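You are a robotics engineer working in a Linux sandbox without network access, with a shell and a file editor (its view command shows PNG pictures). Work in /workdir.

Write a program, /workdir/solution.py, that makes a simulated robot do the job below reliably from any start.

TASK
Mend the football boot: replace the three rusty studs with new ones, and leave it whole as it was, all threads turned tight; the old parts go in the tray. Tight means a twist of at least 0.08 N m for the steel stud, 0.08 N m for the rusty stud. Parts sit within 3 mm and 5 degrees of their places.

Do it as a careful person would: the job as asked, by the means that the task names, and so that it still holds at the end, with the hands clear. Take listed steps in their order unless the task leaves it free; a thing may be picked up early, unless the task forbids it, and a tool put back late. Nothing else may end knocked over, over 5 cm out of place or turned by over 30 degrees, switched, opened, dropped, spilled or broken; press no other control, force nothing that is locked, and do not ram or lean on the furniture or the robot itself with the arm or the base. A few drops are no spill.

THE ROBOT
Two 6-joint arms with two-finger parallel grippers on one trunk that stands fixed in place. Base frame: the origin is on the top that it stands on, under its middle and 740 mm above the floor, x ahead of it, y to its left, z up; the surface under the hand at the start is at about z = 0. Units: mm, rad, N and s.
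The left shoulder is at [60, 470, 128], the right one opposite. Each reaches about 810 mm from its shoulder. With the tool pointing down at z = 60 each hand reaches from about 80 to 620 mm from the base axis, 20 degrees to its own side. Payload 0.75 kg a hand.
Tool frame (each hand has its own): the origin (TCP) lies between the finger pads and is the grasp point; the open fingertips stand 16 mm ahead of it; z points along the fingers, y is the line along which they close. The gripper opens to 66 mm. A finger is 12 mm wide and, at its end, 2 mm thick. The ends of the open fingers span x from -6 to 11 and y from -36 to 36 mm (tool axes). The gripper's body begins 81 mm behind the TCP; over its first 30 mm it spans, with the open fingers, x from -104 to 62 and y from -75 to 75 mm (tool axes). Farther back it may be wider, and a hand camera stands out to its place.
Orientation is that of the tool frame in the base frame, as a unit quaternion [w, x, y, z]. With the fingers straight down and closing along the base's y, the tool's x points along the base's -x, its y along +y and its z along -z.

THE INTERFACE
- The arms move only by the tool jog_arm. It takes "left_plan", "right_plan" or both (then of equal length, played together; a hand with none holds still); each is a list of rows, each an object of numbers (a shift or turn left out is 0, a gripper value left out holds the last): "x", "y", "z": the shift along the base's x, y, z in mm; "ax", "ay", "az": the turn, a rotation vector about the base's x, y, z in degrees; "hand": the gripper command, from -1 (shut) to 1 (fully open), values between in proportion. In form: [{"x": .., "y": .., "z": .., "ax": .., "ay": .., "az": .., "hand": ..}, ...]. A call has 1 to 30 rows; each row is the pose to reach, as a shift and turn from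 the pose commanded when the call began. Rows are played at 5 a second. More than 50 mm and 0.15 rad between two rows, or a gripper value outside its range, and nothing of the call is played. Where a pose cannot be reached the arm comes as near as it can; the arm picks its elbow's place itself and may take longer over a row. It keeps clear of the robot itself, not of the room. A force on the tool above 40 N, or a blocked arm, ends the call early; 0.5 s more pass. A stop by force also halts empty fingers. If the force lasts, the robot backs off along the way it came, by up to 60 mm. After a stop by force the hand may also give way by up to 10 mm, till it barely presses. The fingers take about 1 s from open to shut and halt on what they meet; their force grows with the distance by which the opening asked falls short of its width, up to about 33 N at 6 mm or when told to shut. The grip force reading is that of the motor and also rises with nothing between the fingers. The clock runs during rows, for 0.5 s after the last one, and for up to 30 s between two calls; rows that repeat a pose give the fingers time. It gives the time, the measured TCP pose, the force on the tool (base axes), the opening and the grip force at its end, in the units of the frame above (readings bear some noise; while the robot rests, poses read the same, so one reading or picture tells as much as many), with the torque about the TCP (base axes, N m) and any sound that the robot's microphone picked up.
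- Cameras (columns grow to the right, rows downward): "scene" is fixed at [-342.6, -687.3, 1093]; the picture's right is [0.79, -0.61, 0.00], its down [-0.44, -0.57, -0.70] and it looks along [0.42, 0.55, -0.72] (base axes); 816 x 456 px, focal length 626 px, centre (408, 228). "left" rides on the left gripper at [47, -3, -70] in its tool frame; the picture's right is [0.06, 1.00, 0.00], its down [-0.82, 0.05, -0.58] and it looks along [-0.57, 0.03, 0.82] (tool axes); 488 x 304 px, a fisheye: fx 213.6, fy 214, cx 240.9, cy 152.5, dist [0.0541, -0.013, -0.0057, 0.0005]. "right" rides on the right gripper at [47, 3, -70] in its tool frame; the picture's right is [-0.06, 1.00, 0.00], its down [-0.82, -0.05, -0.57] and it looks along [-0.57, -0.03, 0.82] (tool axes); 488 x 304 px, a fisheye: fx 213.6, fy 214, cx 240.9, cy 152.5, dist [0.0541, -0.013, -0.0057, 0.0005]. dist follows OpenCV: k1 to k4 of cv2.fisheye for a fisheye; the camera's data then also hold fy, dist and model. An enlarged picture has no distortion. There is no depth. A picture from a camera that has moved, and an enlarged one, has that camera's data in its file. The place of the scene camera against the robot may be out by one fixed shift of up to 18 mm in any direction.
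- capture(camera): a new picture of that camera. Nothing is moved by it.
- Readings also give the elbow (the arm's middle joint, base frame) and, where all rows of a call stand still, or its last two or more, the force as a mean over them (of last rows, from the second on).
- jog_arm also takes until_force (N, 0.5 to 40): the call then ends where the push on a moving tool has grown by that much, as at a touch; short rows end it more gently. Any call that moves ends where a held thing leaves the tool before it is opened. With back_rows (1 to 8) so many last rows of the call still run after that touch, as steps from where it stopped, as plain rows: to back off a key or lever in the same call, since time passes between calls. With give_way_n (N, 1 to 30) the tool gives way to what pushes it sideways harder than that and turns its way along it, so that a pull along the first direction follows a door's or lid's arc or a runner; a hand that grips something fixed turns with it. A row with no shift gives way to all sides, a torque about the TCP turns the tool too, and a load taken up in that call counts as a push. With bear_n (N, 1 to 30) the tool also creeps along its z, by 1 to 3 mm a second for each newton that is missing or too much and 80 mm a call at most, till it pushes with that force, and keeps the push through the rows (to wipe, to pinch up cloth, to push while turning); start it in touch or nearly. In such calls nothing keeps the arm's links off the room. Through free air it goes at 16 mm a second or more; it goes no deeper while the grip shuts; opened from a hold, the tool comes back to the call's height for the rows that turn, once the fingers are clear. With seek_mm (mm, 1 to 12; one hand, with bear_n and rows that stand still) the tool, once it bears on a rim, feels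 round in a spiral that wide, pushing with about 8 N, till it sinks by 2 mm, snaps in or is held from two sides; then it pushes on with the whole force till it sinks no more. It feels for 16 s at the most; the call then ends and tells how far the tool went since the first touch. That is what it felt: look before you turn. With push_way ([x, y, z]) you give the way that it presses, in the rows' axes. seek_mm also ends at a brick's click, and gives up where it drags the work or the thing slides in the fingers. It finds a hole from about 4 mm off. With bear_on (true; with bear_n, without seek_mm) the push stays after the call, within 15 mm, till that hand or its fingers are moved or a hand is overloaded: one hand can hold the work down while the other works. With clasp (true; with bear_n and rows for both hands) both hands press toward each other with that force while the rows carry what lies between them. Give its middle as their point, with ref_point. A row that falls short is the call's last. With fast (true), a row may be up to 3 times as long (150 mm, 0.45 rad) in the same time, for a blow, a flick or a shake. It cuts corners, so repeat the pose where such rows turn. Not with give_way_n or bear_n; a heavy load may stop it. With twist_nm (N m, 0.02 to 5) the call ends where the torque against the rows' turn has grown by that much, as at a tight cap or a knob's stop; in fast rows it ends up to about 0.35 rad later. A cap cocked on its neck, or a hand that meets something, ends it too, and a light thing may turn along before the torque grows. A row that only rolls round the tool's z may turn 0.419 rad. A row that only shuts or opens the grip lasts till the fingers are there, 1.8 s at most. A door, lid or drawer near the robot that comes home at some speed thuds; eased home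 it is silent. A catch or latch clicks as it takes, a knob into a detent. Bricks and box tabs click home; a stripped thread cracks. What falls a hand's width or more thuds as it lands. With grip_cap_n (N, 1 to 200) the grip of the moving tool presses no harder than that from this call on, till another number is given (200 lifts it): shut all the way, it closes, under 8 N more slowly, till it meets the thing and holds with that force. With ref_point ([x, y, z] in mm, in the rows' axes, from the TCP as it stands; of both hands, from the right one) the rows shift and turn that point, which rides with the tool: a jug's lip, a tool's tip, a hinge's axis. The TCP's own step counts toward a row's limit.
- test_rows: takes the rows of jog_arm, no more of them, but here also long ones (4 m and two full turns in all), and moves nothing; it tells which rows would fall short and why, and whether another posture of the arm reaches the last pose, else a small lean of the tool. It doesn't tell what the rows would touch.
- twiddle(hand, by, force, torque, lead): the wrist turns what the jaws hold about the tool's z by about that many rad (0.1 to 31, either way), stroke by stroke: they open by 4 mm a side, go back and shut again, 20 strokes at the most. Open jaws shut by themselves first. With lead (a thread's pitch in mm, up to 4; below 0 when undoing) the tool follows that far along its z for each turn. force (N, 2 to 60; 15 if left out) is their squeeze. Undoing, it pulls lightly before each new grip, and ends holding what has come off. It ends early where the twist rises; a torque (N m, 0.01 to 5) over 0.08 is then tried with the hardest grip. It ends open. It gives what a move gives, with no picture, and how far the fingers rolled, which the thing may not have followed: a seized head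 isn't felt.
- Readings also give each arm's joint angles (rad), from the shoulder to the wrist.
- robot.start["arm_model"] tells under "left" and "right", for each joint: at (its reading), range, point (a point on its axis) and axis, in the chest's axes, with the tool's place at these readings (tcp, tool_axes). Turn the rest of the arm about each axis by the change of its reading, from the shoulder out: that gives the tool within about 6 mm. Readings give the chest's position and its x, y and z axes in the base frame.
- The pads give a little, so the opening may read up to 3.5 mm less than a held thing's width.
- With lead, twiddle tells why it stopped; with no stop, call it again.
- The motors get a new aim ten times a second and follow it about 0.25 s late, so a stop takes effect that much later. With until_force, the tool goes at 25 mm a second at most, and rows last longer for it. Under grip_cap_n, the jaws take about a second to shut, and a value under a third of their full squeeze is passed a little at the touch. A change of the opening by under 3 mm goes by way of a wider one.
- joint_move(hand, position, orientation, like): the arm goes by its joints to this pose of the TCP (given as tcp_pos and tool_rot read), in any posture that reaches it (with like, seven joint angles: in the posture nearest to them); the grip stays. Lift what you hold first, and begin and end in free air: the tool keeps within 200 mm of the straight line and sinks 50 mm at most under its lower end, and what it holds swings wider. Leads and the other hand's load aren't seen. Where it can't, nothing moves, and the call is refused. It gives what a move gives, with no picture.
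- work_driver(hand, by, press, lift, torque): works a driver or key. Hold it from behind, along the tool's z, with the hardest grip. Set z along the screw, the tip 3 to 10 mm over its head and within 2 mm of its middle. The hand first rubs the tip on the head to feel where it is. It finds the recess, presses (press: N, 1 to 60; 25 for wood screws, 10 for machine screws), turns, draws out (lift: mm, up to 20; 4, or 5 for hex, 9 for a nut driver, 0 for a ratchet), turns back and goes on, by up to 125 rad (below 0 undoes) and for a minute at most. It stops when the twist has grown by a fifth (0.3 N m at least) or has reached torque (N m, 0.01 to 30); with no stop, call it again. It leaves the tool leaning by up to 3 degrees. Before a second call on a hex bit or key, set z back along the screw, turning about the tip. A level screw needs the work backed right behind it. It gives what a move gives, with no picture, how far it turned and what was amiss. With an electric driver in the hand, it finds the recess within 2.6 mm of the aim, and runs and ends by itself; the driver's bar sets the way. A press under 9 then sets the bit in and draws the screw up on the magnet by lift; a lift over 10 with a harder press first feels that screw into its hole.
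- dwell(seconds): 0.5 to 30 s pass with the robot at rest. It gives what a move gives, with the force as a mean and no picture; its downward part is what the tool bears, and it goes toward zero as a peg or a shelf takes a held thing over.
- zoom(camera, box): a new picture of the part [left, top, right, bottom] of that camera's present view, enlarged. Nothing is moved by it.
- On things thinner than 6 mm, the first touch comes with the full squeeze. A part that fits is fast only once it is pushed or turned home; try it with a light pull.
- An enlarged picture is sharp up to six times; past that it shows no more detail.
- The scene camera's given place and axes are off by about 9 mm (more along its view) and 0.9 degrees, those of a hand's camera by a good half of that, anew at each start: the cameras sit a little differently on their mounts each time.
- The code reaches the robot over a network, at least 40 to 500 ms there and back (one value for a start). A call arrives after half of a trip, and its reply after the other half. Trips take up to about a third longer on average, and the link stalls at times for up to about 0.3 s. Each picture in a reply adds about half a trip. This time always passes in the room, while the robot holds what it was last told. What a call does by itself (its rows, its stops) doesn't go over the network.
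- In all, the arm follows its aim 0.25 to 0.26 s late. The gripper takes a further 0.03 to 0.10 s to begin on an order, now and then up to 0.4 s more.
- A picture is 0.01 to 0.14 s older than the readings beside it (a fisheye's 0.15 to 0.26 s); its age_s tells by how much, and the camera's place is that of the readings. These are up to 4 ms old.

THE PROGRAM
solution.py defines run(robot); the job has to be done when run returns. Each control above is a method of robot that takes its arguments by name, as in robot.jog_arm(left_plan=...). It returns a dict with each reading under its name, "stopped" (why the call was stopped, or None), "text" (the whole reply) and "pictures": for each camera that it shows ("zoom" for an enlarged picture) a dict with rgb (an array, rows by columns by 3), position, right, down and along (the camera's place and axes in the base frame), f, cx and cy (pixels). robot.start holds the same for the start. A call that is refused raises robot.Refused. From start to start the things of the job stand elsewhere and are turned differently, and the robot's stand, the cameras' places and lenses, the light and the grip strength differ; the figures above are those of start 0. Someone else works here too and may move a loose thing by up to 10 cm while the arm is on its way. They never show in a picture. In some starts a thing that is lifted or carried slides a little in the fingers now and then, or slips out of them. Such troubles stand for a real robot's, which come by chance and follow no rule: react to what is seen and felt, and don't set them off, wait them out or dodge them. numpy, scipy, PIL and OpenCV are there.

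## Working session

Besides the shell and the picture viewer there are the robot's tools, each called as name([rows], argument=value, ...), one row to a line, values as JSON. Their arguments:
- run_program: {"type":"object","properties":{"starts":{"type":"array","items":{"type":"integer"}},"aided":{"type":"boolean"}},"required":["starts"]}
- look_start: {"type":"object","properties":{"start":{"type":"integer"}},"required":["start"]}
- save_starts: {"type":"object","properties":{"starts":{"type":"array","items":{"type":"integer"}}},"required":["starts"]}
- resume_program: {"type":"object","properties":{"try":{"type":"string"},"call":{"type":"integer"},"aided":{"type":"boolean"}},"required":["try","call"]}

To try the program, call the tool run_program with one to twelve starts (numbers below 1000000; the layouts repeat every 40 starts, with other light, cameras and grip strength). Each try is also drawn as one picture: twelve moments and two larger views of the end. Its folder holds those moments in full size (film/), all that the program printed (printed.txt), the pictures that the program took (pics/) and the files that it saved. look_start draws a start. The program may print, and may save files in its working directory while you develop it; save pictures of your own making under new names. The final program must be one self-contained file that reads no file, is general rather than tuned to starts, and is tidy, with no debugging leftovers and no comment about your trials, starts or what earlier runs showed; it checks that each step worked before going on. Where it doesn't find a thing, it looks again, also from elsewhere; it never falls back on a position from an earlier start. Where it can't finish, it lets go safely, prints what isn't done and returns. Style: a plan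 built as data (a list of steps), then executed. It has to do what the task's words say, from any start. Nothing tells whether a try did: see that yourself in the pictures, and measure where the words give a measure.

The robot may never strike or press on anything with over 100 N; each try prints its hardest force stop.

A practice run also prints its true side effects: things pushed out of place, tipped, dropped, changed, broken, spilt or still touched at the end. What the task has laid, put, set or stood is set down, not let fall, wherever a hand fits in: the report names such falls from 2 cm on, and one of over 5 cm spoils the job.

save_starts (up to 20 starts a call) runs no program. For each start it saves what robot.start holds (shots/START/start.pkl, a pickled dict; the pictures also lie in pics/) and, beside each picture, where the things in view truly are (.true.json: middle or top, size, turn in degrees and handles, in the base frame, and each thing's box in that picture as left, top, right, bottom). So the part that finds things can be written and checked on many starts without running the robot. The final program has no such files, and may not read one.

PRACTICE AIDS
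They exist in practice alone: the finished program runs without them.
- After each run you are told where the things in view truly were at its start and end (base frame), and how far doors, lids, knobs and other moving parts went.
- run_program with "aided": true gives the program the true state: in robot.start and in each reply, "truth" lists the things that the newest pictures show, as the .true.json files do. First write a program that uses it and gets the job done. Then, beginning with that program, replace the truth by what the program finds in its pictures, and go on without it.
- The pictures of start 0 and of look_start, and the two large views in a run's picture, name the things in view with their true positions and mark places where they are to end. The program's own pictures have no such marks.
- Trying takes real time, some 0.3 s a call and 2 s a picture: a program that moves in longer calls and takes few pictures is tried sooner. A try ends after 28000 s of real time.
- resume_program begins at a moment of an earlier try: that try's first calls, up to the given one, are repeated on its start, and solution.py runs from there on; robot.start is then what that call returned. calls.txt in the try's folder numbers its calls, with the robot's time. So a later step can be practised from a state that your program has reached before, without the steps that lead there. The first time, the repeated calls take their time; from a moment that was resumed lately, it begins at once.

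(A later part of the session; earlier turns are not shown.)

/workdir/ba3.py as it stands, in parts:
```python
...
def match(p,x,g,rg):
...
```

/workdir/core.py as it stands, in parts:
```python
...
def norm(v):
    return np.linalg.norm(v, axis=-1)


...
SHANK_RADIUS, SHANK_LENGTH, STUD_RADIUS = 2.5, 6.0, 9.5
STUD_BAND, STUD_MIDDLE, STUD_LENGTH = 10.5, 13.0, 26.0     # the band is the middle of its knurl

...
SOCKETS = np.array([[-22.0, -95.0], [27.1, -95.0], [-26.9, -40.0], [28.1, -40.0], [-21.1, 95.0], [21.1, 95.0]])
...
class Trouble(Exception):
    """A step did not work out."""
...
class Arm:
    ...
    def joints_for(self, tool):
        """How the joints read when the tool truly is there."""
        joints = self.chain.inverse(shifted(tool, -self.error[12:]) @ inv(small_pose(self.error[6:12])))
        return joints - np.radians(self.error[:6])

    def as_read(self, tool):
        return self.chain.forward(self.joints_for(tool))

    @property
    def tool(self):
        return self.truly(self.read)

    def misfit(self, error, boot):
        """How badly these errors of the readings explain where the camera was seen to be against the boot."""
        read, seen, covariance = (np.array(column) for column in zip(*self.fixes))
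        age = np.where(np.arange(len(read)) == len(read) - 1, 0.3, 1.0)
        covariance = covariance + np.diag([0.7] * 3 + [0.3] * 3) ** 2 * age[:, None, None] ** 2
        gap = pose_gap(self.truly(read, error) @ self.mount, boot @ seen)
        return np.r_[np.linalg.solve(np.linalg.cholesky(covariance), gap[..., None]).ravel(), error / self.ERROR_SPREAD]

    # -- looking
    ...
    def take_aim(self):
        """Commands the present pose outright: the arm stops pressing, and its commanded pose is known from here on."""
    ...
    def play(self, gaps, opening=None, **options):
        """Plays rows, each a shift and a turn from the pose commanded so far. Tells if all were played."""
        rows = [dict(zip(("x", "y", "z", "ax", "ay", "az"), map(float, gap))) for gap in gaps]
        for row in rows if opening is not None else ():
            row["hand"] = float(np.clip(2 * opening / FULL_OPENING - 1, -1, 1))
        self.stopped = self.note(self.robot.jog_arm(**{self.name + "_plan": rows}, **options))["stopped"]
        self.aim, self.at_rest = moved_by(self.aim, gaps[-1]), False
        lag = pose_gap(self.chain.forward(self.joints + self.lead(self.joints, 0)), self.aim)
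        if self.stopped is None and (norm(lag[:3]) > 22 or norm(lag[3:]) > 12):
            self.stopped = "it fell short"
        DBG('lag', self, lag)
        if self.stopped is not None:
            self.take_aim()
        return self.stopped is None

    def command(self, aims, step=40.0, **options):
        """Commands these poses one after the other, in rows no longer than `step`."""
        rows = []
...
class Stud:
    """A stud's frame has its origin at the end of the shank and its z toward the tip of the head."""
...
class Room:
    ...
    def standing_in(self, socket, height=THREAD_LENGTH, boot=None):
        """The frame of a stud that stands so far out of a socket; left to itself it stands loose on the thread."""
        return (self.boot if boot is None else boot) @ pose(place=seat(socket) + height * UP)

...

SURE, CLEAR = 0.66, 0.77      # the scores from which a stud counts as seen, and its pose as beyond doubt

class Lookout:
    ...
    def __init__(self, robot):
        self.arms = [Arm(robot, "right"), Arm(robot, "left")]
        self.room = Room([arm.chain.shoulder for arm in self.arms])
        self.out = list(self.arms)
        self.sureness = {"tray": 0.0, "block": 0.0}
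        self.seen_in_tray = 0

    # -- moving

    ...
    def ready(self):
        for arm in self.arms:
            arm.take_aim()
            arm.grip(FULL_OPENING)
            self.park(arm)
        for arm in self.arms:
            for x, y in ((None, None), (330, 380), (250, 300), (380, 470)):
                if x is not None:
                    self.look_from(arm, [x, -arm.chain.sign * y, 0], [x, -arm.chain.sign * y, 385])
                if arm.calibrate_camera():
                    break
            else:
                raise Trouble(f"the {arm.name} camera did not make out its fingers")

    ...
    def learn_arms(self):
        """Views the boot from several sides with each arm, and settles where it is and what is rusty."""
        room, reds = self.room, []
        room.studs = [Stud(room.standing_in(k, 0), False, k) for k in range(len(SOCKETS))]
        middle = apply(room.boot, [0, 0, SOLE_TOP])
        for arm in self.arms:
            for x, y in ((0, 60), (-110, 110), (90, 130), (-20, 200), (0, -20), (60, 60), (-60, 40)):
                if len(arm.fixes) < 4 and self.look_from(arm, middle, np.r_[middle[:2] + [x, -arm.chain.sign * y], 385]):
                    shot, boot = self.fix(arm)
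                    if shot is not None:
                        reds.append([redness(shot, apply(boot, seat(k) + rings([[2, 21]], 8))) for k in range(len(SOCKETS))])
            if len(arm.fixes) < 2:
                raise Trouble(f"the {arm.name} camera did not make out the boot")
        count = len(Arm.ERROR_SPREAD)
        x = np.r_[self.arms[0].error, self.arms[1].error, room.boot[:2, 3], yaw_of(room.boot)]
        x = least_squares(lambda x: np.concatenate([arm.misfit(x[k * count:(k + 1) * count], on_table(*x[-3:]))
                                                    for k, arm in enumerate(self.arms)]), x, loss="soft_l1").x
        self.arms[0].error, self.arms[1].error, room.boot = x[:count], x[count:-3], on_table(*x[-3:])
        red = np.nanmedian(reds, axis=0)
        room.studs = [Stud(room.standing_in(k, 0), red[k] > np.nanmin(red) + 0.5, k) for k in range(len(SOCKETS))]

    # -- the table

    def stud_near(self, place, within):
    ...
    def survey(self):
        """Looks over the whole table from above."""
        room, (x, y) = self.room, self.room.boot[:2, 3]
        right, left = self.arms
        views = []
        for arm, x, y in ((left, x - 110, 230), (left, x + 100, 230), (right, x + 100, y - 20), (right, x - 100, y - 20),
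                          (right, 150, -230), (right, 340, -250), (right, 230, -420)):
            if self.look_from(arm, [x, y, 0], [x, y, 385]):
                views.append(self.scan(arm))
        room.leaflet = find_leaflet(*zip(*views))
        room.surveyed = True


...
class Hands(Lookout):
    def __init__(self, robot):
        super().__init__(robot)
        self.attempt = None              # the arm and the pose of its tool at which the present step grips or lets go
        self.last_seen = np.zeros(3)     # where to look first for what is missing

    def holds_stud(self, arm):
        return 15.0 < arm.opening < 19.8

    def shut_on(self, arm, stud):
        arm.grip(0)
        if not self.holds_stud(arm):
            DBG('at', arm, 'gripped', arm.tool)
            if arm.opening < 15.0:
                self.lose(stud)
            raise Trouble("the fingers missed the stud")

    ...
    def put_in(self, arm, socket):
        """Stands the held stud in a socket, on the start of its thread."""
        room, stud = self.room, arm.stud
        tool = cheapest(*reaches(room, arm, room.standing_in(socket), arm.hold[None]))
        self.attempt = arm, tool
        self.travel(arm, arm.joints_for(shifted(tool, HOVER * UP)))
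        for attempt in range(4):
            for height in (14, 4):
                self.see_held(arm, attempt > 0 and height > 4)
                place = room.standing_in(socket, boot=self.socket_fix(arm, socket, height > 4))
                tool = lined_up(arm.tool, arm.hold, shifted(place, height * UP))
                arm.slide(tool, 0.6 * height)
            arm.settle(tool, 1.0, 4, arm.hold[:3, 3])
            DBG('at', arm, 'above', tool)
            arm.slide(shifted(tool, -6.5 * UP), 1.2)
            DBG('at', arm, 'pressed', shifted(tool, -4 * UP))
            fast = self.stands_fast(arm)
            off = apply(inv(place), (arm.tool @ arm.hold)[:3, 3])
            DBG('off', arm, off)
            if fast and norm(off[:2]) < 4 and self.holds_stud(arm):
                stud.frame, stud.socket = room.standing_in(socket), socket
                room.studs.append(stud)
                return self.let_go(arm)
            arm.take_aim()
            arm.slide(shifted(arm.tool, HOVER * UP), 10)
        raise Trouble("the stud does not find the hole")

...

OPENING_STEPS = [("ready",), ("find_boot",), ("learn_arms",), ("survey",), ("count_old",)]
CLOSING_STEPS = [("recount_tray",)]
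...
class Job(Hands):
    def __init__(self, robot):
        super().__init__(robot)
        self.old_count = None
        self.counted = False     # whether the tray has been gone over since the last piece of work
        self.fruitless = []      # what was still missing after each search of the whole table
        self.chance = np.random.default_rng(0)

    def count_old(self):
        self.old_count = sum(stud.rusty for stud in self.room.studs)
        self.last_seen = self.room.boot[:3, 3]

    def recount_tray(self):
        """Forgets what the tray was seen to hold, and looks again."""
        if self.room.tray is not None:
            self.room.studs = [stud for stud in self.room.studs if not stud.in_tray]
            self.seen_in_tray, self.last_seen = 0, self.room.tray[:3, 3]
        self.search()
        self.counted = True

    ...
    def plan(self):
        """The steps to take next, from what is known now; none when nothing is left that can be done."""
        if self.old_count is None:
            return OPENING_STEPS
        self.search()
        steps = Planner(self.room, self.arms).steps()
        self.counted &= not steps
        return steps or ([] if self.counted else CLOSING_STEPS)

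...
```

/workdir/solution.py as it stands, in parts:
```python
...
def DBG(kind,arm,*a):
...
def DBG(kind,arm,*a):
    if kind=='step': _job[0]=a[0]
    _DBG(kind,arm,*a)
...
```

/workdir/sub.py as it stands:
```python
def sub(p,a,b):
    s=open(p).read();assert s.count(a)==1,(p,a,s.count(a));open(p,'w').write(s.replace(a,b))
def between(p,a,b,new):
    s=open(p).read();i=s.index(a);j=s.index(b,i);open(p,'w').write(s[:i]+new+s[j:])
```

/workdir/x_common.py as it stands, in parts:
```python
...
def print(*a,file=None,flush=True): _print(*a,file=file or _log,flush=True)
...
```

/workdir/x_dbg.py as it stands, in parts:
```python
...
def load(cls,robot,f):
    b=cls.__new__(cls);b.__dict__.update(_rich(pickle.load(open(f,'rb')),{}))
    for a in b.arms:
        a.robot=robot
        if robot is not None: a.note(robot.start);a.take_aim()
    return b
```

run_program(starts=[21,24,33,37,18], aided=true)

```text
start 21: the program ran to its end; ended at 1219 s after 727 calls; force stops 0; side effects: none; picture: runs/039_start21/film.png
truly, at the start (base frame, mm): steel stud middle [219.0, 60.0, 164.0], turned -90.0 degrees; steel stud middle [174.0, -298.0, 13.0], turned 95.0 degrees; steel stud middle [146.0, -93.0, 13.0], turned 46.0 degrees; steel stud middle [268.0, -75.0, 164.0], turned -90.0 degrees; steel stud middle [218.0, -130.0, 164.0], turned -90.0 degrees; steel stud middle [171.0, -32.0, 13.0], turned 25.0 degrees; rusty stud middle [261.0, 60.0, 164.0], turned -90.0 degrees; rusty stud middle [213.0, -75.0, 164.0], turned -90.0 degrees; rusty stud middle [267.0, -130.0, 164.0], turned -90.0 degrees; scrap tray top [119.0, 175.0, 4.0], turned -90.0 degrees; leaflet middle [480.0, -196.0, 133.0], turned -89.0 degrees; tray middle [119.0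, 175.0, 14.0], turned -90.0 degrees
truly, at the end (base frame, mm): steel stud middle [219.0, 60.0, 164.0], turned -90.0 degrees; steel stud middle [213.0, -75.0, 164.0], turned 166.0 degrees; steel stud middle [267.0, -130.0, 164.0], turned -147.0 degrees; steel stud middle [268.0, -75.0, 164.0], turned -90.0 degrees; steel stud middle [218.0, -130.0, 164.0], turned -90.0 degrees; steel stud middle [261.0, 60.0, 164.0], turned 106.0 degrees; rusty stud middle [121.0, 190.0, 17.0], turned 81.0 degrees; rusty stud middle [133.0, 154.0, 16.0], turned -38.0 degrees; rusty stud middle [118.0, 137.0, 13.0], turned 177.0 degrees; scrap tray top [119.0, 174.0, 4.0], turned -90.0 degrees; leaflet middle [480.0, -196.0, 133.0], turned -89.0 degrees
Planning anew: the right arm was stopped: the held thing left the tool
Planning anew: the stud has slipped out of the fingers
Done: the new studs are tight and the old ones lie in the tray.

start 24: the program ran to its end; ended at 994 s after 692 calls; force stops 0; side effects: none; picture: runs/039_start24/film.png
truly, at the start (base frame, mm): steel stud middle [219.0, 60.0, 164.0], turned -90.0 degrees; steel stud middle [146.0, -227.0, 13.0], turned 78.0 degrees; steel stud middle [159.0, -266.0, 13.0], turned 153.0 degrees; steel stud middle [268.0, -75.0, 164.0], turned -90.0 degrees; steel stud middle [218.0, -130.0, 164.0], turned -90.0 degrees; steel stud middle [355.0, -102.0, 13.0], turned 16.0 degrees; rusty stud middle [261.0, 60.0, 164.0], turned -90.0 degrees; rusty stud middle [213.0, -75.0, 164.0], turned -90.0 degrees; rusty stud middle [267.0, -130.0, 164.0], turned -90.0 degrees; scrap tray top [134.0, 261.0, 4.0], turned -111.0 degrees; leaflet middle [454.0, -359.0, 133.0], turned -82.0 degrees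; tray middle [134.0, 261.0, 14.0], turned -111.0 degrees
truly, at the end (base frame, mm): steel stud middle [219.0, 60.0, 164.0], turned -90.0 degrees; steel stud middle [267.0, -130.0, 164.0], turned -19.0 degrees; steel stud middle [213.0, -75.0, 164.0], turned 49.0 degrees; steel stud middle [268.0, -75.0, 164.0], turned -90.0 degrees; steel stud middle [218.0, -130.0, 164.0], turned -90.0 degrees; steel stud middle [261.0, 60.0, 164.0], turned -135.0 degrees; rusty stud middle [158.0, 244.0, 14.0], turned -60.0 degrees; rusty stud middle [125.0, 279.0, 14.0], turned 28.0 degrees; rusty stud middle [127.0, 245.0, 14.0], turned 78.0 degrees; scrap tray top [134.0, 261.0, 4.0], turned -111.0 degrees; leaflet middle [454.0, -359.0, 133.0], turned -82.0 degrees; tray middle [134.0, 261.0, 14.0], turned -111.0 degrees
Planning anew: the left arm was stopped: the held thing left the tool
Done: the new studs are tight and the old ones lie in the tray.

start 33: the program ran to its end; ended at 952 s after 549 calls; force stops 0; side effects: none; picture: runs/039_start33/film.png
truly, at the start (base frame, mm): steel stud middle [269.0, 60.0, 164.0], turned -90.0 degrees; steel stud middle [170.0, -357.0, 13.0], turned 97.0 degrees; steel stud middle [196.0, -57.0, 13.0], turned -123.0 degrees; steel stud middle [318.0, -75.0, 164.0], turned -90.0 degrees; steel stud middle [268.0, -130.0, 164.0], turned -90.0 degrees; steel stud middle [191.0, -315.0, 13.0], turned -78.0 degrees; rusty stud middle [311.0, 60.0, 164.0], turned -90.0 degrees; rusty stud middle [263.0, -75.0, 164.0], turned -90.0 degrees; rusty stud middle [317.0, -130.0, 164.0], turned -90.0 degrees; scrap tray top [237.0, 173.0, 4.0], turned -85.0 degrees; leaflet middle [519.0, -277.0, 133.0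], turned -94.0 degrees; tray middle [237.0, 173.0, 14.0], turned -85.0 degrees
truly, at the end (base frame, mm): steel stud middle [269.0, 60.0, 164.0], turned -90.0 degrees; steel stud middle [317.0, -130.0, 164.0], turned 13.0 degrees; steel stud middle [311.0, 60.0, 164.0], turned -75.0 degrees; steel stud middle [318.0, -75.0, 164.0], turned -90.0 degrees; steel stud middle [268.0, -130.0, 164.0], turned -90.0 degrees; steel stud middle [263.0, -75.0, 164.0], turned -14.0 degrees; rusty stud middle [237.0, 179.0, 14.0], turned -97.0 degrees; rusty stud middle [257.0, 191.0, 15.0], turned -31.0 degrees; rusty stud middle [230.0, 159.0, 13.0], turned -43.0 degrees; scrap tray top [237.0, 174.0, 4.0], turned -85.0 degrees; leaflet middle [519.0, -277.0, 133.0], turned -94.0 degrees; tray middle [237.0, 174.0, 14.0], turned -85.0 degrees
Done: the new studs are tight and the old ones lie in the tray.

start 37: the program ran to its end; ended at 1297 s after 790 calls; force stops 0; side effects: none; picture: runs/039_start37/film.png
truly, at the start (base frame, mm): steel stud middle [219.0, 160.0, 164.0], turned -90.0 degrees; steel stud middle [304.0, -26.0, 13.0], turned 20.0 degrees; steel stud middle [167.0, -15.0, 13.0], turned -35.0 degrees; steel stud middle [268.0, 25.0, 164.0], turned -90.0 degrees; steel stud middle [218.0, -30.0, 164.0], turned -90.0 degrees; steel stud middle [151.0, -187.0, 13.0], turned -171.0 degrees; rusty stud middle [261.0, 160.0, 164.0], turned -90.0 degrees; rusty stud middle [213.0, 25.0, 164.0], turned -90.0 degrees; rusty stud middle [267.0, -30.0, 164.0], turned -90.0 degrees; scrap tray top [124.0, 270.0, 4.0], turned -70.0 degrees; tray middle [124.0, 270.0, 14.0], turned -70.0 degrees
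truly, at the end (base frame, mm): steel stud middle [219.0, 160.0, 164.0], turned -90.0 degrees; steel stud middle [261.0, 160.0, 164.0], turned -36.0 degrees; steel stud middle [213.0, 25.0, 164.0], turned -119.0 degrees; steel stud middle [268.0, 25.0, 164.0], turned -90.0 degrees; steel stud middle [218.0, -30.0, 164.0], turned -90.0 degrees; steel stud middle [267.0, -30.0, 164.0], turned -152.0 degrees; rusty stud middle [144.0, 266.0, 14.0], turned -25.0 degrees; rusty stud middle [125.0, 289.0, 14.0], turned 39.0 degrees; rusty stud middle [164.0, 263.0, 14.0], turned -176.0 degrees; scrap tray top [136.0, 272.0, 4.0], turned -68.0 degrees; tray middle [136.0, 272.0, 14.0], turned -68.0 degrees
Planning anew: the fingers do not get to the stud
Planning anew: the left arm was stopped: the held thing left the tool
Done: the new studs are tight and the old ones lie in the tray.

start 18: the program ran to its end; ended at 971 s after 665 calls; force stops 0; side effects: rusty stud was dropped, not set down; picture: runs/039_start18/film.png
truly, at the start (base frame, mm): steel stud middle [269.0, 10.0, 164.0], turned -90.0 degrees; steel stud middle [228.0, -363.0, 13.0], turned -16.0 degrees; steel stud middle [219.0, -15.0, 13.0], turned 41.0 degrees; steel stud middle [318.0, -125.0, 164.0], turned -90.0 degrees; steel stud middle [268.0, -180.0, 164.0], turned -90.0 degrees; steel stud middle [170.0, -225.0, 13.0], turned -167.0 degrees; rusty stud middle [311.0, 10.0, 164.0], turned -90.0 degrees; rusty stud middle [263.0, -125.0, 164.0], turned -90.0 degrees; rusty stud middle [317.0, -180.0, 164.0], turned -90.0 degrees; scrap tray top [357.0, 159.0, 4.0], turned -64.0 degrees; tray middle [357.0, 159.0, 14.0], turned -64.0 degrees; leaflet middle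 [530.0, -321.0, 133.0], turned -104.0 degrees
truly, at the end (base frame, mm): steel stud middle [269.0, 10.0, 164.0], turned -90.0 degrees; steel stud middle [263.0, -125.0, 164.0], turned 77.0 degrees; steel stud middle [311.0, 10.0, 164.0], turned 29.0 degrees; steel stud middle [318.0, -125.0, 164.0], turned -90.0 degrees; steel stud middle [268.0, -180.0, 164.0], turned -90.0 degrees; steel stud middle [317.0, -180.0, 164.0], turned -132.0 degrees; rusty stud middle [332.0, 166.0, 17.0], turned 83.0 degrees; rusty stud middle [366.0, 218.0, 14.0], turned 61.0 degrees; rusty stud middle [367.0, 149.0, 14.0], turned 36.0 degrees; scrap tray top [356.0, 158.0, 4.0], turned -65.0 degrees; leaflet middle [530.0, -321.0, 133.0], turned -104.0 degrees; tray middle [356.0, 158.0, 14.0], turned -65.0 degrees
Planning anew: the left arm was stopped: the held thing left the tool
Planning anew: the stud has slipped out of the fingers
Done: the new studs are tight and the old ones lie in the tray.
```

```bash
cd /workdir; grep -h DROP runs/039_start18/log.txt runs/039_start37/log.txt | sed 's/  */ /g; s/\.0\([],)]\)/\1/g' | cut -c1-230; grep -e ===== -e TROUBLE runs/039_start37/log.txt | sed 's/  */ /g' | cut -c1-110 | sed -n '6,22p'; grep -B5 "do not get" runs/039_start37/log.txt | sed 's/  */ /g' | cut -c1-170; grep -e "box tray 0.[5-9]" -e "at laid" -e "at released" runs/039_start37/log.txt | sed 's/  */ /g' | cut -c1-130
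```

```text
 ! 255 DROP True [354. 159. 159.] [('s', [228, -363, 13], 0), ('s', [219, -15, 13], 0), ('s', [170, -225, 13], 0), ('r', [366, 218, 13], 90), ('r', [367, 149, 14], 114)]
 ! 465 DROP False [307. 12. 202.] [('s', [228, -363, 13], 0), ('s', [311, 10, 169], 0), ('r', [332, 166, 17], 0), ('r', [366, 218, 14], 90), ('r', [367, 149, 14], 114)]
 ! 501 DROP False [ 272. -128. 174.] [('s', [263, -125, 169], 0), ('s', [311, 10, 169], 0), ('r', [332, 166, 17], 0), ('r', [366, 218, 14], 90), ('r', [367, 149, 14], 114)]
 ! 245 DROP True [135. 237. 44.] [('s', [304, -26, 13], 0), ('s', [167, -15, 13], 0), ('s', [151, -187, 13], 0), ('r', [115, 289, 14], 90), ('r', [152, 260, 14], 114)]
 ! 563 DROP False [210. 32. 204.] [('s', [-37, -99, 13], 0), ('r', [144, 266, 14], 114), ('r', [125, 289, 14], 90), ('r', [164, 263, 14], 114)]
===== 70 t120 r step unscrew l 2
===== 113 t220 r step lay_in_tray l
===== 133 t252 r step unscrew r 1
149 t281 r TROUBLE the fingers do not get to the stud
===== 151 t284 r step unscrew r 1
===== 202 t379 r step put_in r 2
===== 218 t401 r step pick l [212. 25. 169.] 0
===== 233 t425 r step lay_in_tray l
===== 260 t456 r step unscrew l 5
===== 306 t550 r step lay_in_tray l
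===== 333 t577 r step pick r [303. -26. 13.] -38
===== 350 t607 r step put_in r 5
===== 368 t629 r step screw_in l 5
===== 436 t745 r step pick r [ 149. -185. 13.] 0
===== 456 t772 r step put_in r 1
===== 473 t793 r step screw_in r 1
===== 540 t905 r step pick l [166. -14. 14.] -30
132 t252 l stud #28 0.86 [129.1 272. 17. ] tilt 0.0 [('r', [128.0, 272.0, 17.0], 82.0, 0)]
133 t252 l stud #29 0.52 [ 78. 303. 13.9] tilt 90.0 []
===== 133 t252 r step unscrew r 1
139 t270 r fix #30 0.85 [ 0.9 0.6 0.9 -0.1 0.2 -0.1] [0.6, 0.62, 0.36, 0.27, 0.26, 0.13]
149 t281 r at eased in [0.2 0.7 3.7] q7 2.81 w 32.1 F [ 0. -0.5 0.3] Mz -0.00 [('r', [267.0, -30.0, 164.0], -90.0, 0)]
149 t281 r TROUBLE the fingers do not get to the stud
43 t77 l box tray 0.79 [127.3 266.7 1.2]
58 t106 r box tray 0.50 [126.3 274.5 0.2]
116 t225 l box tray 0.89 [125.7 270.4 1.8]
124 t243 l at laid [1.1 1.4 0.7] q7 -1.87 w 17.7 F [-0.8 0.3 -0.7] Mz 0.01 [('r', [128.0, 273.0, 17.0], 82.0, 2)]
126 t245 l at released [0. 0. 0.] q7 -1.87 w 32.2 F [ 0. 0.6 -0.9] Mz 0.01 [('r', [128.0, 272.0, 17.0], 82.0, 0)]
131 t252 l box tray 0.90 [124.8 269.9 1.2]
217 t399 r at released [0. 0. 0.] q7 -0.20 w 32.7 F [ 0.2 0.4 -0.4] Mz 0.02 [('r', [213.0, 25.0, 169.0], -150.0, 0)]
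236 t430 l box tray 0.86 [125.2 270.3 2.1]
248 t448 l at laid [ 0.1 -0.5 -3.5] q7 -0.07 w 0.1 F [-1.3 0.5 1.7] Mz 0.01 [('r', [152.0, 259.0, 14.0], -179.0, 114)]
250 t450 l at released [0. 0. 0.] q7 -0.07 w 31.9 F [-0.6 0.3 0.1] Mz -0.04 []
255 t456 l box tray 0.83 [136.9 272.5 1.1]
309 t554 l box tray 0.84 [138.2 273.7 2.5]
320 t568 l at laid [ 1.5 -2.1 0.4] q7 1.52 w 17.5 F [-0.4 0. 0.1] Mz 0.03 [('r', [129.0, 249.0, 17.0], -71.0, 16)]
322 t571 l at released [0. 0. 0.] q7 1.51 w 32.3 F [-0.3 -0.3 0. ] Mz -0.02 [('r', [144.0, 266.0, 14.0], -25.0, 114)]
327 t577 l box tray 0.81 [137.2 272.7 1.5]
367 t628 r at released [0. 0. 0.] q7 2.73 w 32.8 F [ 0.5 0.8 -0.1] Mz -0.00 [('s', [261.0, 160.0, 169.0], -21.0, 0)]
472 t792 r at released [0. 0. 0.] q7 -0.29 w 32.3 F [-0.6 -1.2 -0.7] Mz 0.02 [('s', [267.0, -30.0, 169.0], -138.0, 0)]
610 t1007 l box tray 0.81 [138.1 271.1 2.2]
656 t1077 l box tray 0.59 [135.4 269.4 1.4]
704 t1155 r at released [0. 0. 0.] q7 -1.64 w 32.6 F [-0.4 -3.2 -1. ] Mz 0.05 [('s', [213.0, 25.0, 169.0], -105.0, 0)]
779 t1284 l box tray 0.79 [138.1 271.9 2. ]
```

```bash
cd /workdir && cat > t21.py <<'E'
import pickle,glob,sys
import numpy as np
np.set_printoptions(precision=1,suppress=True,linewidth=200)
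for f in sorted(glob.glob('runs/%s_*/slid.pkl'%sys.argv[1])):
    R=pickle.load(open(f,'rb'));out=[]
    for name,sel in (('down,rested',lambda r:r[6][2]<-7 and r[2] and not r[4]),('down,moving',lambda r:r[6][2]<-7 and not r[2] and not r[4]),('ease',lambda r:r[6][2]<-15 and r[4] and r[3]<6 and r[5] is None and abs(r[6][2]+18)>.01),('up',lambda r:r[6][2]>15)):
        e=np.array([r[7][2] for r in R if sel(r)])
        if len(e): out.append('%s n%d %.1f±%.1f [%.1f %.1f]'%(name,len(e),e.mean(),e.std(),e.min(),e.max()))
    print(f[5:16],' | '.join(out))
E
python3 t21.py 039
```

```text
039_start18 down,rested n22 0.4±1.9 [-2.4 8.3] | down,moving n1 2.3±0.0 [2.3 2.3] | ease n11 0.3±0.5 [-0.8 1.3] | up n17 -0.4±0.8 [-2.2 1.6]
039_start21 down,rested n23 -0.6±1.3 [-5.2 1.9] | down,moving n1 8.2±0.0 [8.2 8.2] | ease n13 -0.5±0.7 [-1.8 0.6] | up n20 -1.2±2.1 [-10.0 0.3]
039_start24 down,rested n22 -0.3±1.2 [-3.2 1.7] | down,moving n1 3.0±0.0 [3.0 3.0] | ease n11 0.4±1.9 [-1.8 5.7] | up n19 -2.1±6.6 [-29.7 1.3]
039_start33 down,rested n17 -0.9±1.5 [-4.4 1.0] | ease n9 -0.5±0.5 [-1.1 0.2] | up n15 -0.3±0.6 [-1.7 1.0]
039_start37 down,rested n23 0.1±1.8 [-2.3 7.5] | ease n12 -0.1±0.8 [-1.7 1.4] | up n19 -0.2±0.8 [-1.9 1.2]
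```

```bash
cd /workdir && python3 - <<'E'
from sub import *
p='k_30_arm.py'
sub(p,"""            self.take_aim()
        return self.stopped is None
""","""            self.take_aim()
        if self.stud is not None and opening is None and not self.holds_stud:
            raise Trouble("the stud has slipped out of the fingers")
        return self.stopped is None
""")
sub(p,"""    def misfit(self""","""    @property
    def holds_stud(self):
        return STUD_WIDTHS[0] < self.opening < STUD_WIDTHS[1]

    def misfit(self""")
sub('k_20_vision.py',"STUD_BAND, STUD_MIDDLE,","STUD_WIDTHS = (15.0, 19.8)     # the opening reads between these on a stud's head\nSTUD_BAND, STUD_MIDDLE,")
p='k_70_hands.py'
sub(p,"""    def holds_stud(self, arm):
        return 15.0 < arm.opening < 19.8

""","")
sub(p,"""        self.attempt = None              # the arm and the pose of its tool at which the present step grips or lets go
        self.last_seen = np.zeros(3)     # where to look first for what is missing
""","""        self.attempt = None     # the arm and the pose of its tool at which the present step grips or lets go
""")
sub(p,"""        if not self.holds_stud(arm):
            raise Trouble("the stud has slipped out of the fingers")
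""","")
sub(p,"if arm.opening < 15.0:","if arm.opening <= STUD_WIDTHS[0]:")
sub(p,"if fast and norm(off[:2]) < 4 and self.holds_stud(arm):","if fast and norm(off[:2]) < 4:")
for p in ('k_70_hands.py','k_90_job.py'):
    s=open(p).read().replace("self.holds_stud(arm)","arm.holds_stud");open(p,'w').write(s)
p='k_60_look.py'
sub(p,"""        self.seen_in_tray = 0
""","""        self.seen_in_tray = 0
        self.last_seen = None     # where to look first for what is missing
""")
sub(p,"""        for arm in self.arms:
            for x, y in ((0, 60),""","""        for arm in self.arms:
            arm.fixes = []
            for x, y in ((0, 60),""")
sub(p,"""        room.studs = [Stud(room.standing_in(k, 0), red[k] > np.nanmin(red) + 0.5, k) for k in range(len(SOCKETS))]
""","""        room.studs = [Stud(room.standing_in(k, 0), red[k] > np.nanmin(red) + 0.5, k) for k in range(len(SOCKETS))]
        if sum(stud.rusty for stud in room.studs) != OLD_STUDS:
            raise Trouble("the rusty studs were not told from the others")
""")
sub(p,"        room.surveyed = True\n","        room.surveyed, self.last_seen = True, room.boot[:3, 3]\n")
sub(p,"SURE, CLEAR =","OLD_STUDS = 3\nSURE, CLEAR =")
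p='k_90_job.py'
sub(p,', ("count_old",)]',']')
sub(p,"        self.old_count = None\n","")
between(p,"    def count_old(","    def recount_tray(","")
s=open(p).read().replace("self.old_count is None","not self.room.surveyed").replace("self.old_count","OLD_STUDS");open(p,'w').write(s)
E
cat > build.py <<'E'
import glob,sys,re
lib=''.join(open(f).read() for f in sorted(glob.glob('/workdir/k_*.py')))
open('/workdir/core.py','w').write(lib)
if sys.argv[1:]==['final']:
    out=''.join(l for l in lib.splitlines(True) if not re.match(r'\s*DBG\(',l));assert 'DBG' not in out;compile(out,'s','exec')
    open('/workdir/solution.py','w').write(out)
elif len(sys.argv)>1: open('/workdir/solution.py','w').write(lib+''.join(open(f).read() for f in sys.argv[1:]))
E
cat > lint.py <<'E'
import ast,re,collections
s=open('solution.py').read();t=ast.parse(s)
uses=collections.Counter(re.findall(r'\w+',re.sub(r'""".*?"""|#[^\n]*','',s,flags=re.S)))
names=set()
for n in ast.walk(t):
    if isinstance(n,(ast.FunctionDef,ast.ClassDef)): names.add(n.name)
    if isinstance(n,ast.Name) and isinstance(n.ctx,ast.Store): names.add(n.id)
    if isinstance(n,ast.Attribute) and isinstance(n.ctx,ast.Store): names.add(n.attr)
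    if isinstance(n,ast.alias): names.add((n.asname or n.name).split('.')[0])
print('once',[n for n in names if uses[n]<2])
for f in ast.walk(t):
    if isinstance(f,ast.FunctionDef):
        loads={n.id for n in ast.walk(f) if isinstance(n,ast.Name) and isinstance(n.ctx,ast.Load)}
        st={n.id for n in ast.walk(f) if isinstance(n,ast.Name) and isinstance(n.ctx,ast.Store)}|{a.arg for a in f.args.args}
        u=st-loads-{'_','self'}
        if u: print('unused in',f.name,u)
attr_loads={n.attr for n in ast.walk(t) if isinstance(n,ast.Attribute) and isinstance(n.ctx,ast.Load)}
print('attrs never read',{n.attr for n in ast.walk(t) if isinstance(n,ast.Attribute) and isinstance(n.ctx,ast.Store)}-attr_loads)
import builtins
defined=names|{a.arg for n in ast.walk(t) if isinstance(n,(ast.FunctionDef,ast.Lambda)) for a in n.args.args+([n.args.kwarg] if n.args.kwarg else [])}|{h.name for h in ast.walk(t) if isinstance(h,ast.ExceptHandler)}|set(dir(builtins))
print('undefined',{n.id for n in ast.walk(t) if isinstance(n,ast.Name)}-defined)
print(len(s.splitlines()),'lines; long:',sum(len(l)>120 for l in s.splitlines()))
E
python3 build.py final && python3 lint.py; grep -n ".\{121,\}" k_*.py | grep -v DBG | sed 's/^k_\([0-9]*\)[a-z_]*.py/\1/'
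```

```text
once ['force', 'slant_of', 'jog', 'STUD_LENGTH', 'run']
attrs never read {'force'}
undefined set()
2137 lines; long: 24
20:276:        sink, hole = (rings([[radius, SHANK_LENGTH + radius - SINK_RADIUS]]) + seat(socket) for radius in (SINK_RADIUS, HOLE_RADIUS))
30:133:            self.note(self.robot.joint_move(hand=self.name, position=self.aim[:3, 3].tolist(), orientation=[w, x, y, z]))
40:120:        solids += [(stud.frame @ pose(place=[0, 0, 13]), (0, 0, 4), STUD_RADIUS) for stud in self.studs if stud is not without]
40:321:    hold, raised, bottom = inv(tool) @ stud.frame, shifted(tool, DRAG_HEIGHT * UP), apply(stud.frame, STUD_BODY)[:, 2].min()
50:152:    weights = np.concatenate([np.full(len(part), weight / len(part)) for part, weight in zip(samples, (1, 1, -1, -0.5))])
50:252:                              np.maximum(np.array([search, search / 2, 0.7, 0.6]) / pixel, 2), within=max(1.0, 0.3 / pixel))
50:267:            return cv2.resize(image.astype(np.float32), None, fx=self.scale, fy=self.scale, interpolation=cv2.INTER_AREA)
50:275:        """The best score, from 0 to 1, of this frame shifted by up to so many mm, and the stud's middle's pixel then."""
50:301:            frame, share = fit_stud(shot, shifted(guess, ray * (to_middle @ across) / (ray @ across) - to_middle), axes, spread)
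60:85:                found, share, covariance = max((found, share, covariance), fit_boot(shot, guess, tight, room.bare_sockets()),
60:132:                if len(arm.fixes) < 4 and self.look_from(arm, middle, np.r_[middle[:2] + [x, -arm.chain.sign * y], 385]):
60:135:                        reds.append([redness(shot, apply(boot, seat(k) + rings([[2, 21]], 8))) for k in range(len(SOCKETS))])
60:180:            if sure > max(self.sureness[name], 0.25) and self.sureness[name] < enough or name == "tray" and sure > enough:
60:197:            in_view = shot.sees(shot.project(stud.middle + rings([[18, 0]], 8)), 8).all() and angle(eye - stud.middle, UP) < 30
60:247:        local = apply(inv(shot.camera) @ self.room.tray, np.c_[flat * TRAY_HALF[:2], np.full(len(flat), 2 * TRAY_HALF[2])])
60:261:        for arm, x, y in ((left, x - 110, 230), (left, x + 100, 230), (right, x + 100, y - 20), (right, x - 100, y - 20),
70:58:            other = self.close_look(arm, place, stud.rusty, 12, all_restings(np.r_[place[:2], self.room.level(place)]), None)
80:28:            self.turning[k] = np.array([cost_of(full, arm, turning_pose(arm, room.standing_in(k, 0), np.linspace(-1, 1, 13) * STROKE / 2),
80:31:                                           layings(full, arm, HOLDS[0], apply(room.tray, TRAY_PLACES))[1].min()] for arm in arms])
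80:93:                plans.append((self.LEFT_UNDONE + more_cost, [("lay_aside", self.holder(stud))] if self.holder(stud) else more_steps))
80:107:            (cost, tool), arm = min(((best_pinch(room, arm, stud), arm) for arm in self.arms), key=lambda entry: entry[0][0])
90:32:        return max(0, OLD_STUDS - old), max(0, len(SOCKETS) - sum(not stud.rusty for stud in studs)), self.room.tray is None
90:59:            now, *gaps = self.room.clearance(arm, arm.joints_for(np.array([arm.tool, *ways])), arm.opening, load=arm.hold)
90:118:        print("Not done: " + ", ".join(faults) if faults else "Done: the new studs are tight and the old ones lie in the tray.")
```

```bash
cd /workdir && ls && cat build.py lint.py sub.py && wc -l k_*.py x_*.py solution.py
```

```text
__pycache__
ba.py
ba0.pkl
ba1.pkl
ba2.pkl
ba2.py
ba3.py
ba4.py
ba5.py
build.py
core.py
dev.py
err.pkl
err.py
err2.py
err3.py
feas.py
fr.py
fr2.py
fr3.py
k_10_geometry.py
k_20_vision.py
k_30_arm.py
k_40_room.py
k_50_things.py
k_60_look.py
k_70_hands.py
k_80_plan.py
k_90_job.py
lg.sh
lint.py
log.txt
mont.py
ov.py
pics
pl.py
plot.py
rs.npy
rs.py
runs
sc.py
sc2.py
shots
so.py
solution.py
st.py
start0
sub.py
sv.py
t1.py
t10.py
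t11.py
t12.py
t13.py
t14.py
t15.py
t16.py
t17.py
t18.py
t19.py
t2.py
t20.py
t21.py
t3.py
t4.py
t5.py
t6.py
t7.py
t8.py
t9.py
tab.py
tri.py
tri2.py
v
x_1.py
x_10.py
x_2.py
x_3.py
x_4.py
x_5.py
x_6.py
x_7.py
x_8.py
x_9.py
x_common.py
x_dbg.py
x_err.py
import glob,sys,re
lib=''.join(open(f).read() for f in sorted(glob.glob('/workdir/k_*.py')))
open('/workdir/core.py','w').write(lib)
if sys.argv[1:]==['final']:
    out=''.join(l for l in lib.splitlines(True) if not re.match(r'\s*DBG\(',l));assert 'DBG' not in out;compile(out,'s','exec')
    open('/workdir/solution.py','w').write(out)
elif len(sys.argv)>1: open('/workdir/solution.py','w').write(lib+''.join(open(f).read() for f in sys.argv[1:]))
import ast,re,collections
s=open('solution.py').read();t=ast.parse(s)
uses=collections.Counter(re.findall(r'\w+',re.sub(r'""".*?"""|#[^\n]*','',s,flags=re.S)))
names=set()
for n in ast.walk(t):
    if isinstance(n,(ast.FunctionDef,ast.ClassDef)): names.add(n.name)
    if isinstance(n,ast.Name) and isinstance(n.ctx,ast.Store): names.add(n.id)
    if isinstance(n,ast.Attribute) and isinstance(n.ctx,ast.Store): names.add(n.attr)
    if isinstance(n,ast.alias): names.add((n.asname or n.name).split('.')[0])
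print('once',[n for n in names if uses[n]<2])
for f in ast.walk(t):
    if isinstance(f,ast.FunctionDef):
        loads={n.id for n in ast.walk(f) if isinstance(n,ast.Name) and isinstance(n.ctx,ast.Load)}
        st={n.id for n in ast.walk(f) if isinstance(n,ast.Name) and isinstance(n.ctx,ast.Store)}|{a.arg for a in f.args.args}
        u=st-loads-{'_','self'}
        if u: print('unused in',f.name,u)
attr_loads={n.attr for n in ast.walk(t) if isinstance(n,ast.Attribute) and isinstance(n.ctx,ast.Load)}
print('attrs never read',{n.attr for n in ast.walk(t) if isinstance(n,ast.Attribute) and isinstance(n.ctx,ast.Store)}-attr_loads)
import builtins
defined=names|{a.arg for n in ast.walk(t) if isinstance(n,(ast.FunctionDef,ast.Lambda)) for a in n.args.args+([n.args.kwarg] if n.args.kwarg else [])}|{h.name for h in ast.walk(t) if isinstance(h,ast.ExceptHandler)}|set(dir(builtins))
print('undefined',{n.id for n in ast.walk(t) if isinstance(n,ast.Name)}-defined)
print(len(s.splitlines()),'lines; long:',sum(len(l)>120 for l in s.splitlines()))
def sub(p,a,b):
    s=open(p).read();assert s.count(a)==1,(p,a,s.count(a));open(p,'w').write(s.replace(a,b))
def between(p,a,b,new):
    s=open(p).read();i=s.index(a);j=s.index(b,i);open(p,'w').write(s[:i]+new+s[j:])
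   159 k_10_geometry.py
   286 k_20_vision.py
   235 k_30_arm.py
   371 k_40_room.py
   307 k_50_things.py
   266 k_60_look.py
   283 k_70_hands.py
   131 k_80_plan.py
   125 k_90_job.py
    13 x_1.py
    21 x_10.py
    13 x_2.py
    16 x_3.py
    16 x_4.py
     5 x_5.py
    21 x_6.py
    12 x_7.py
    25 x_8.py
    38 x_9.py
    59 x_common.py
    84 x_dbg.py
    18 x_err.py
  2137 solution.py
  4641 total
```

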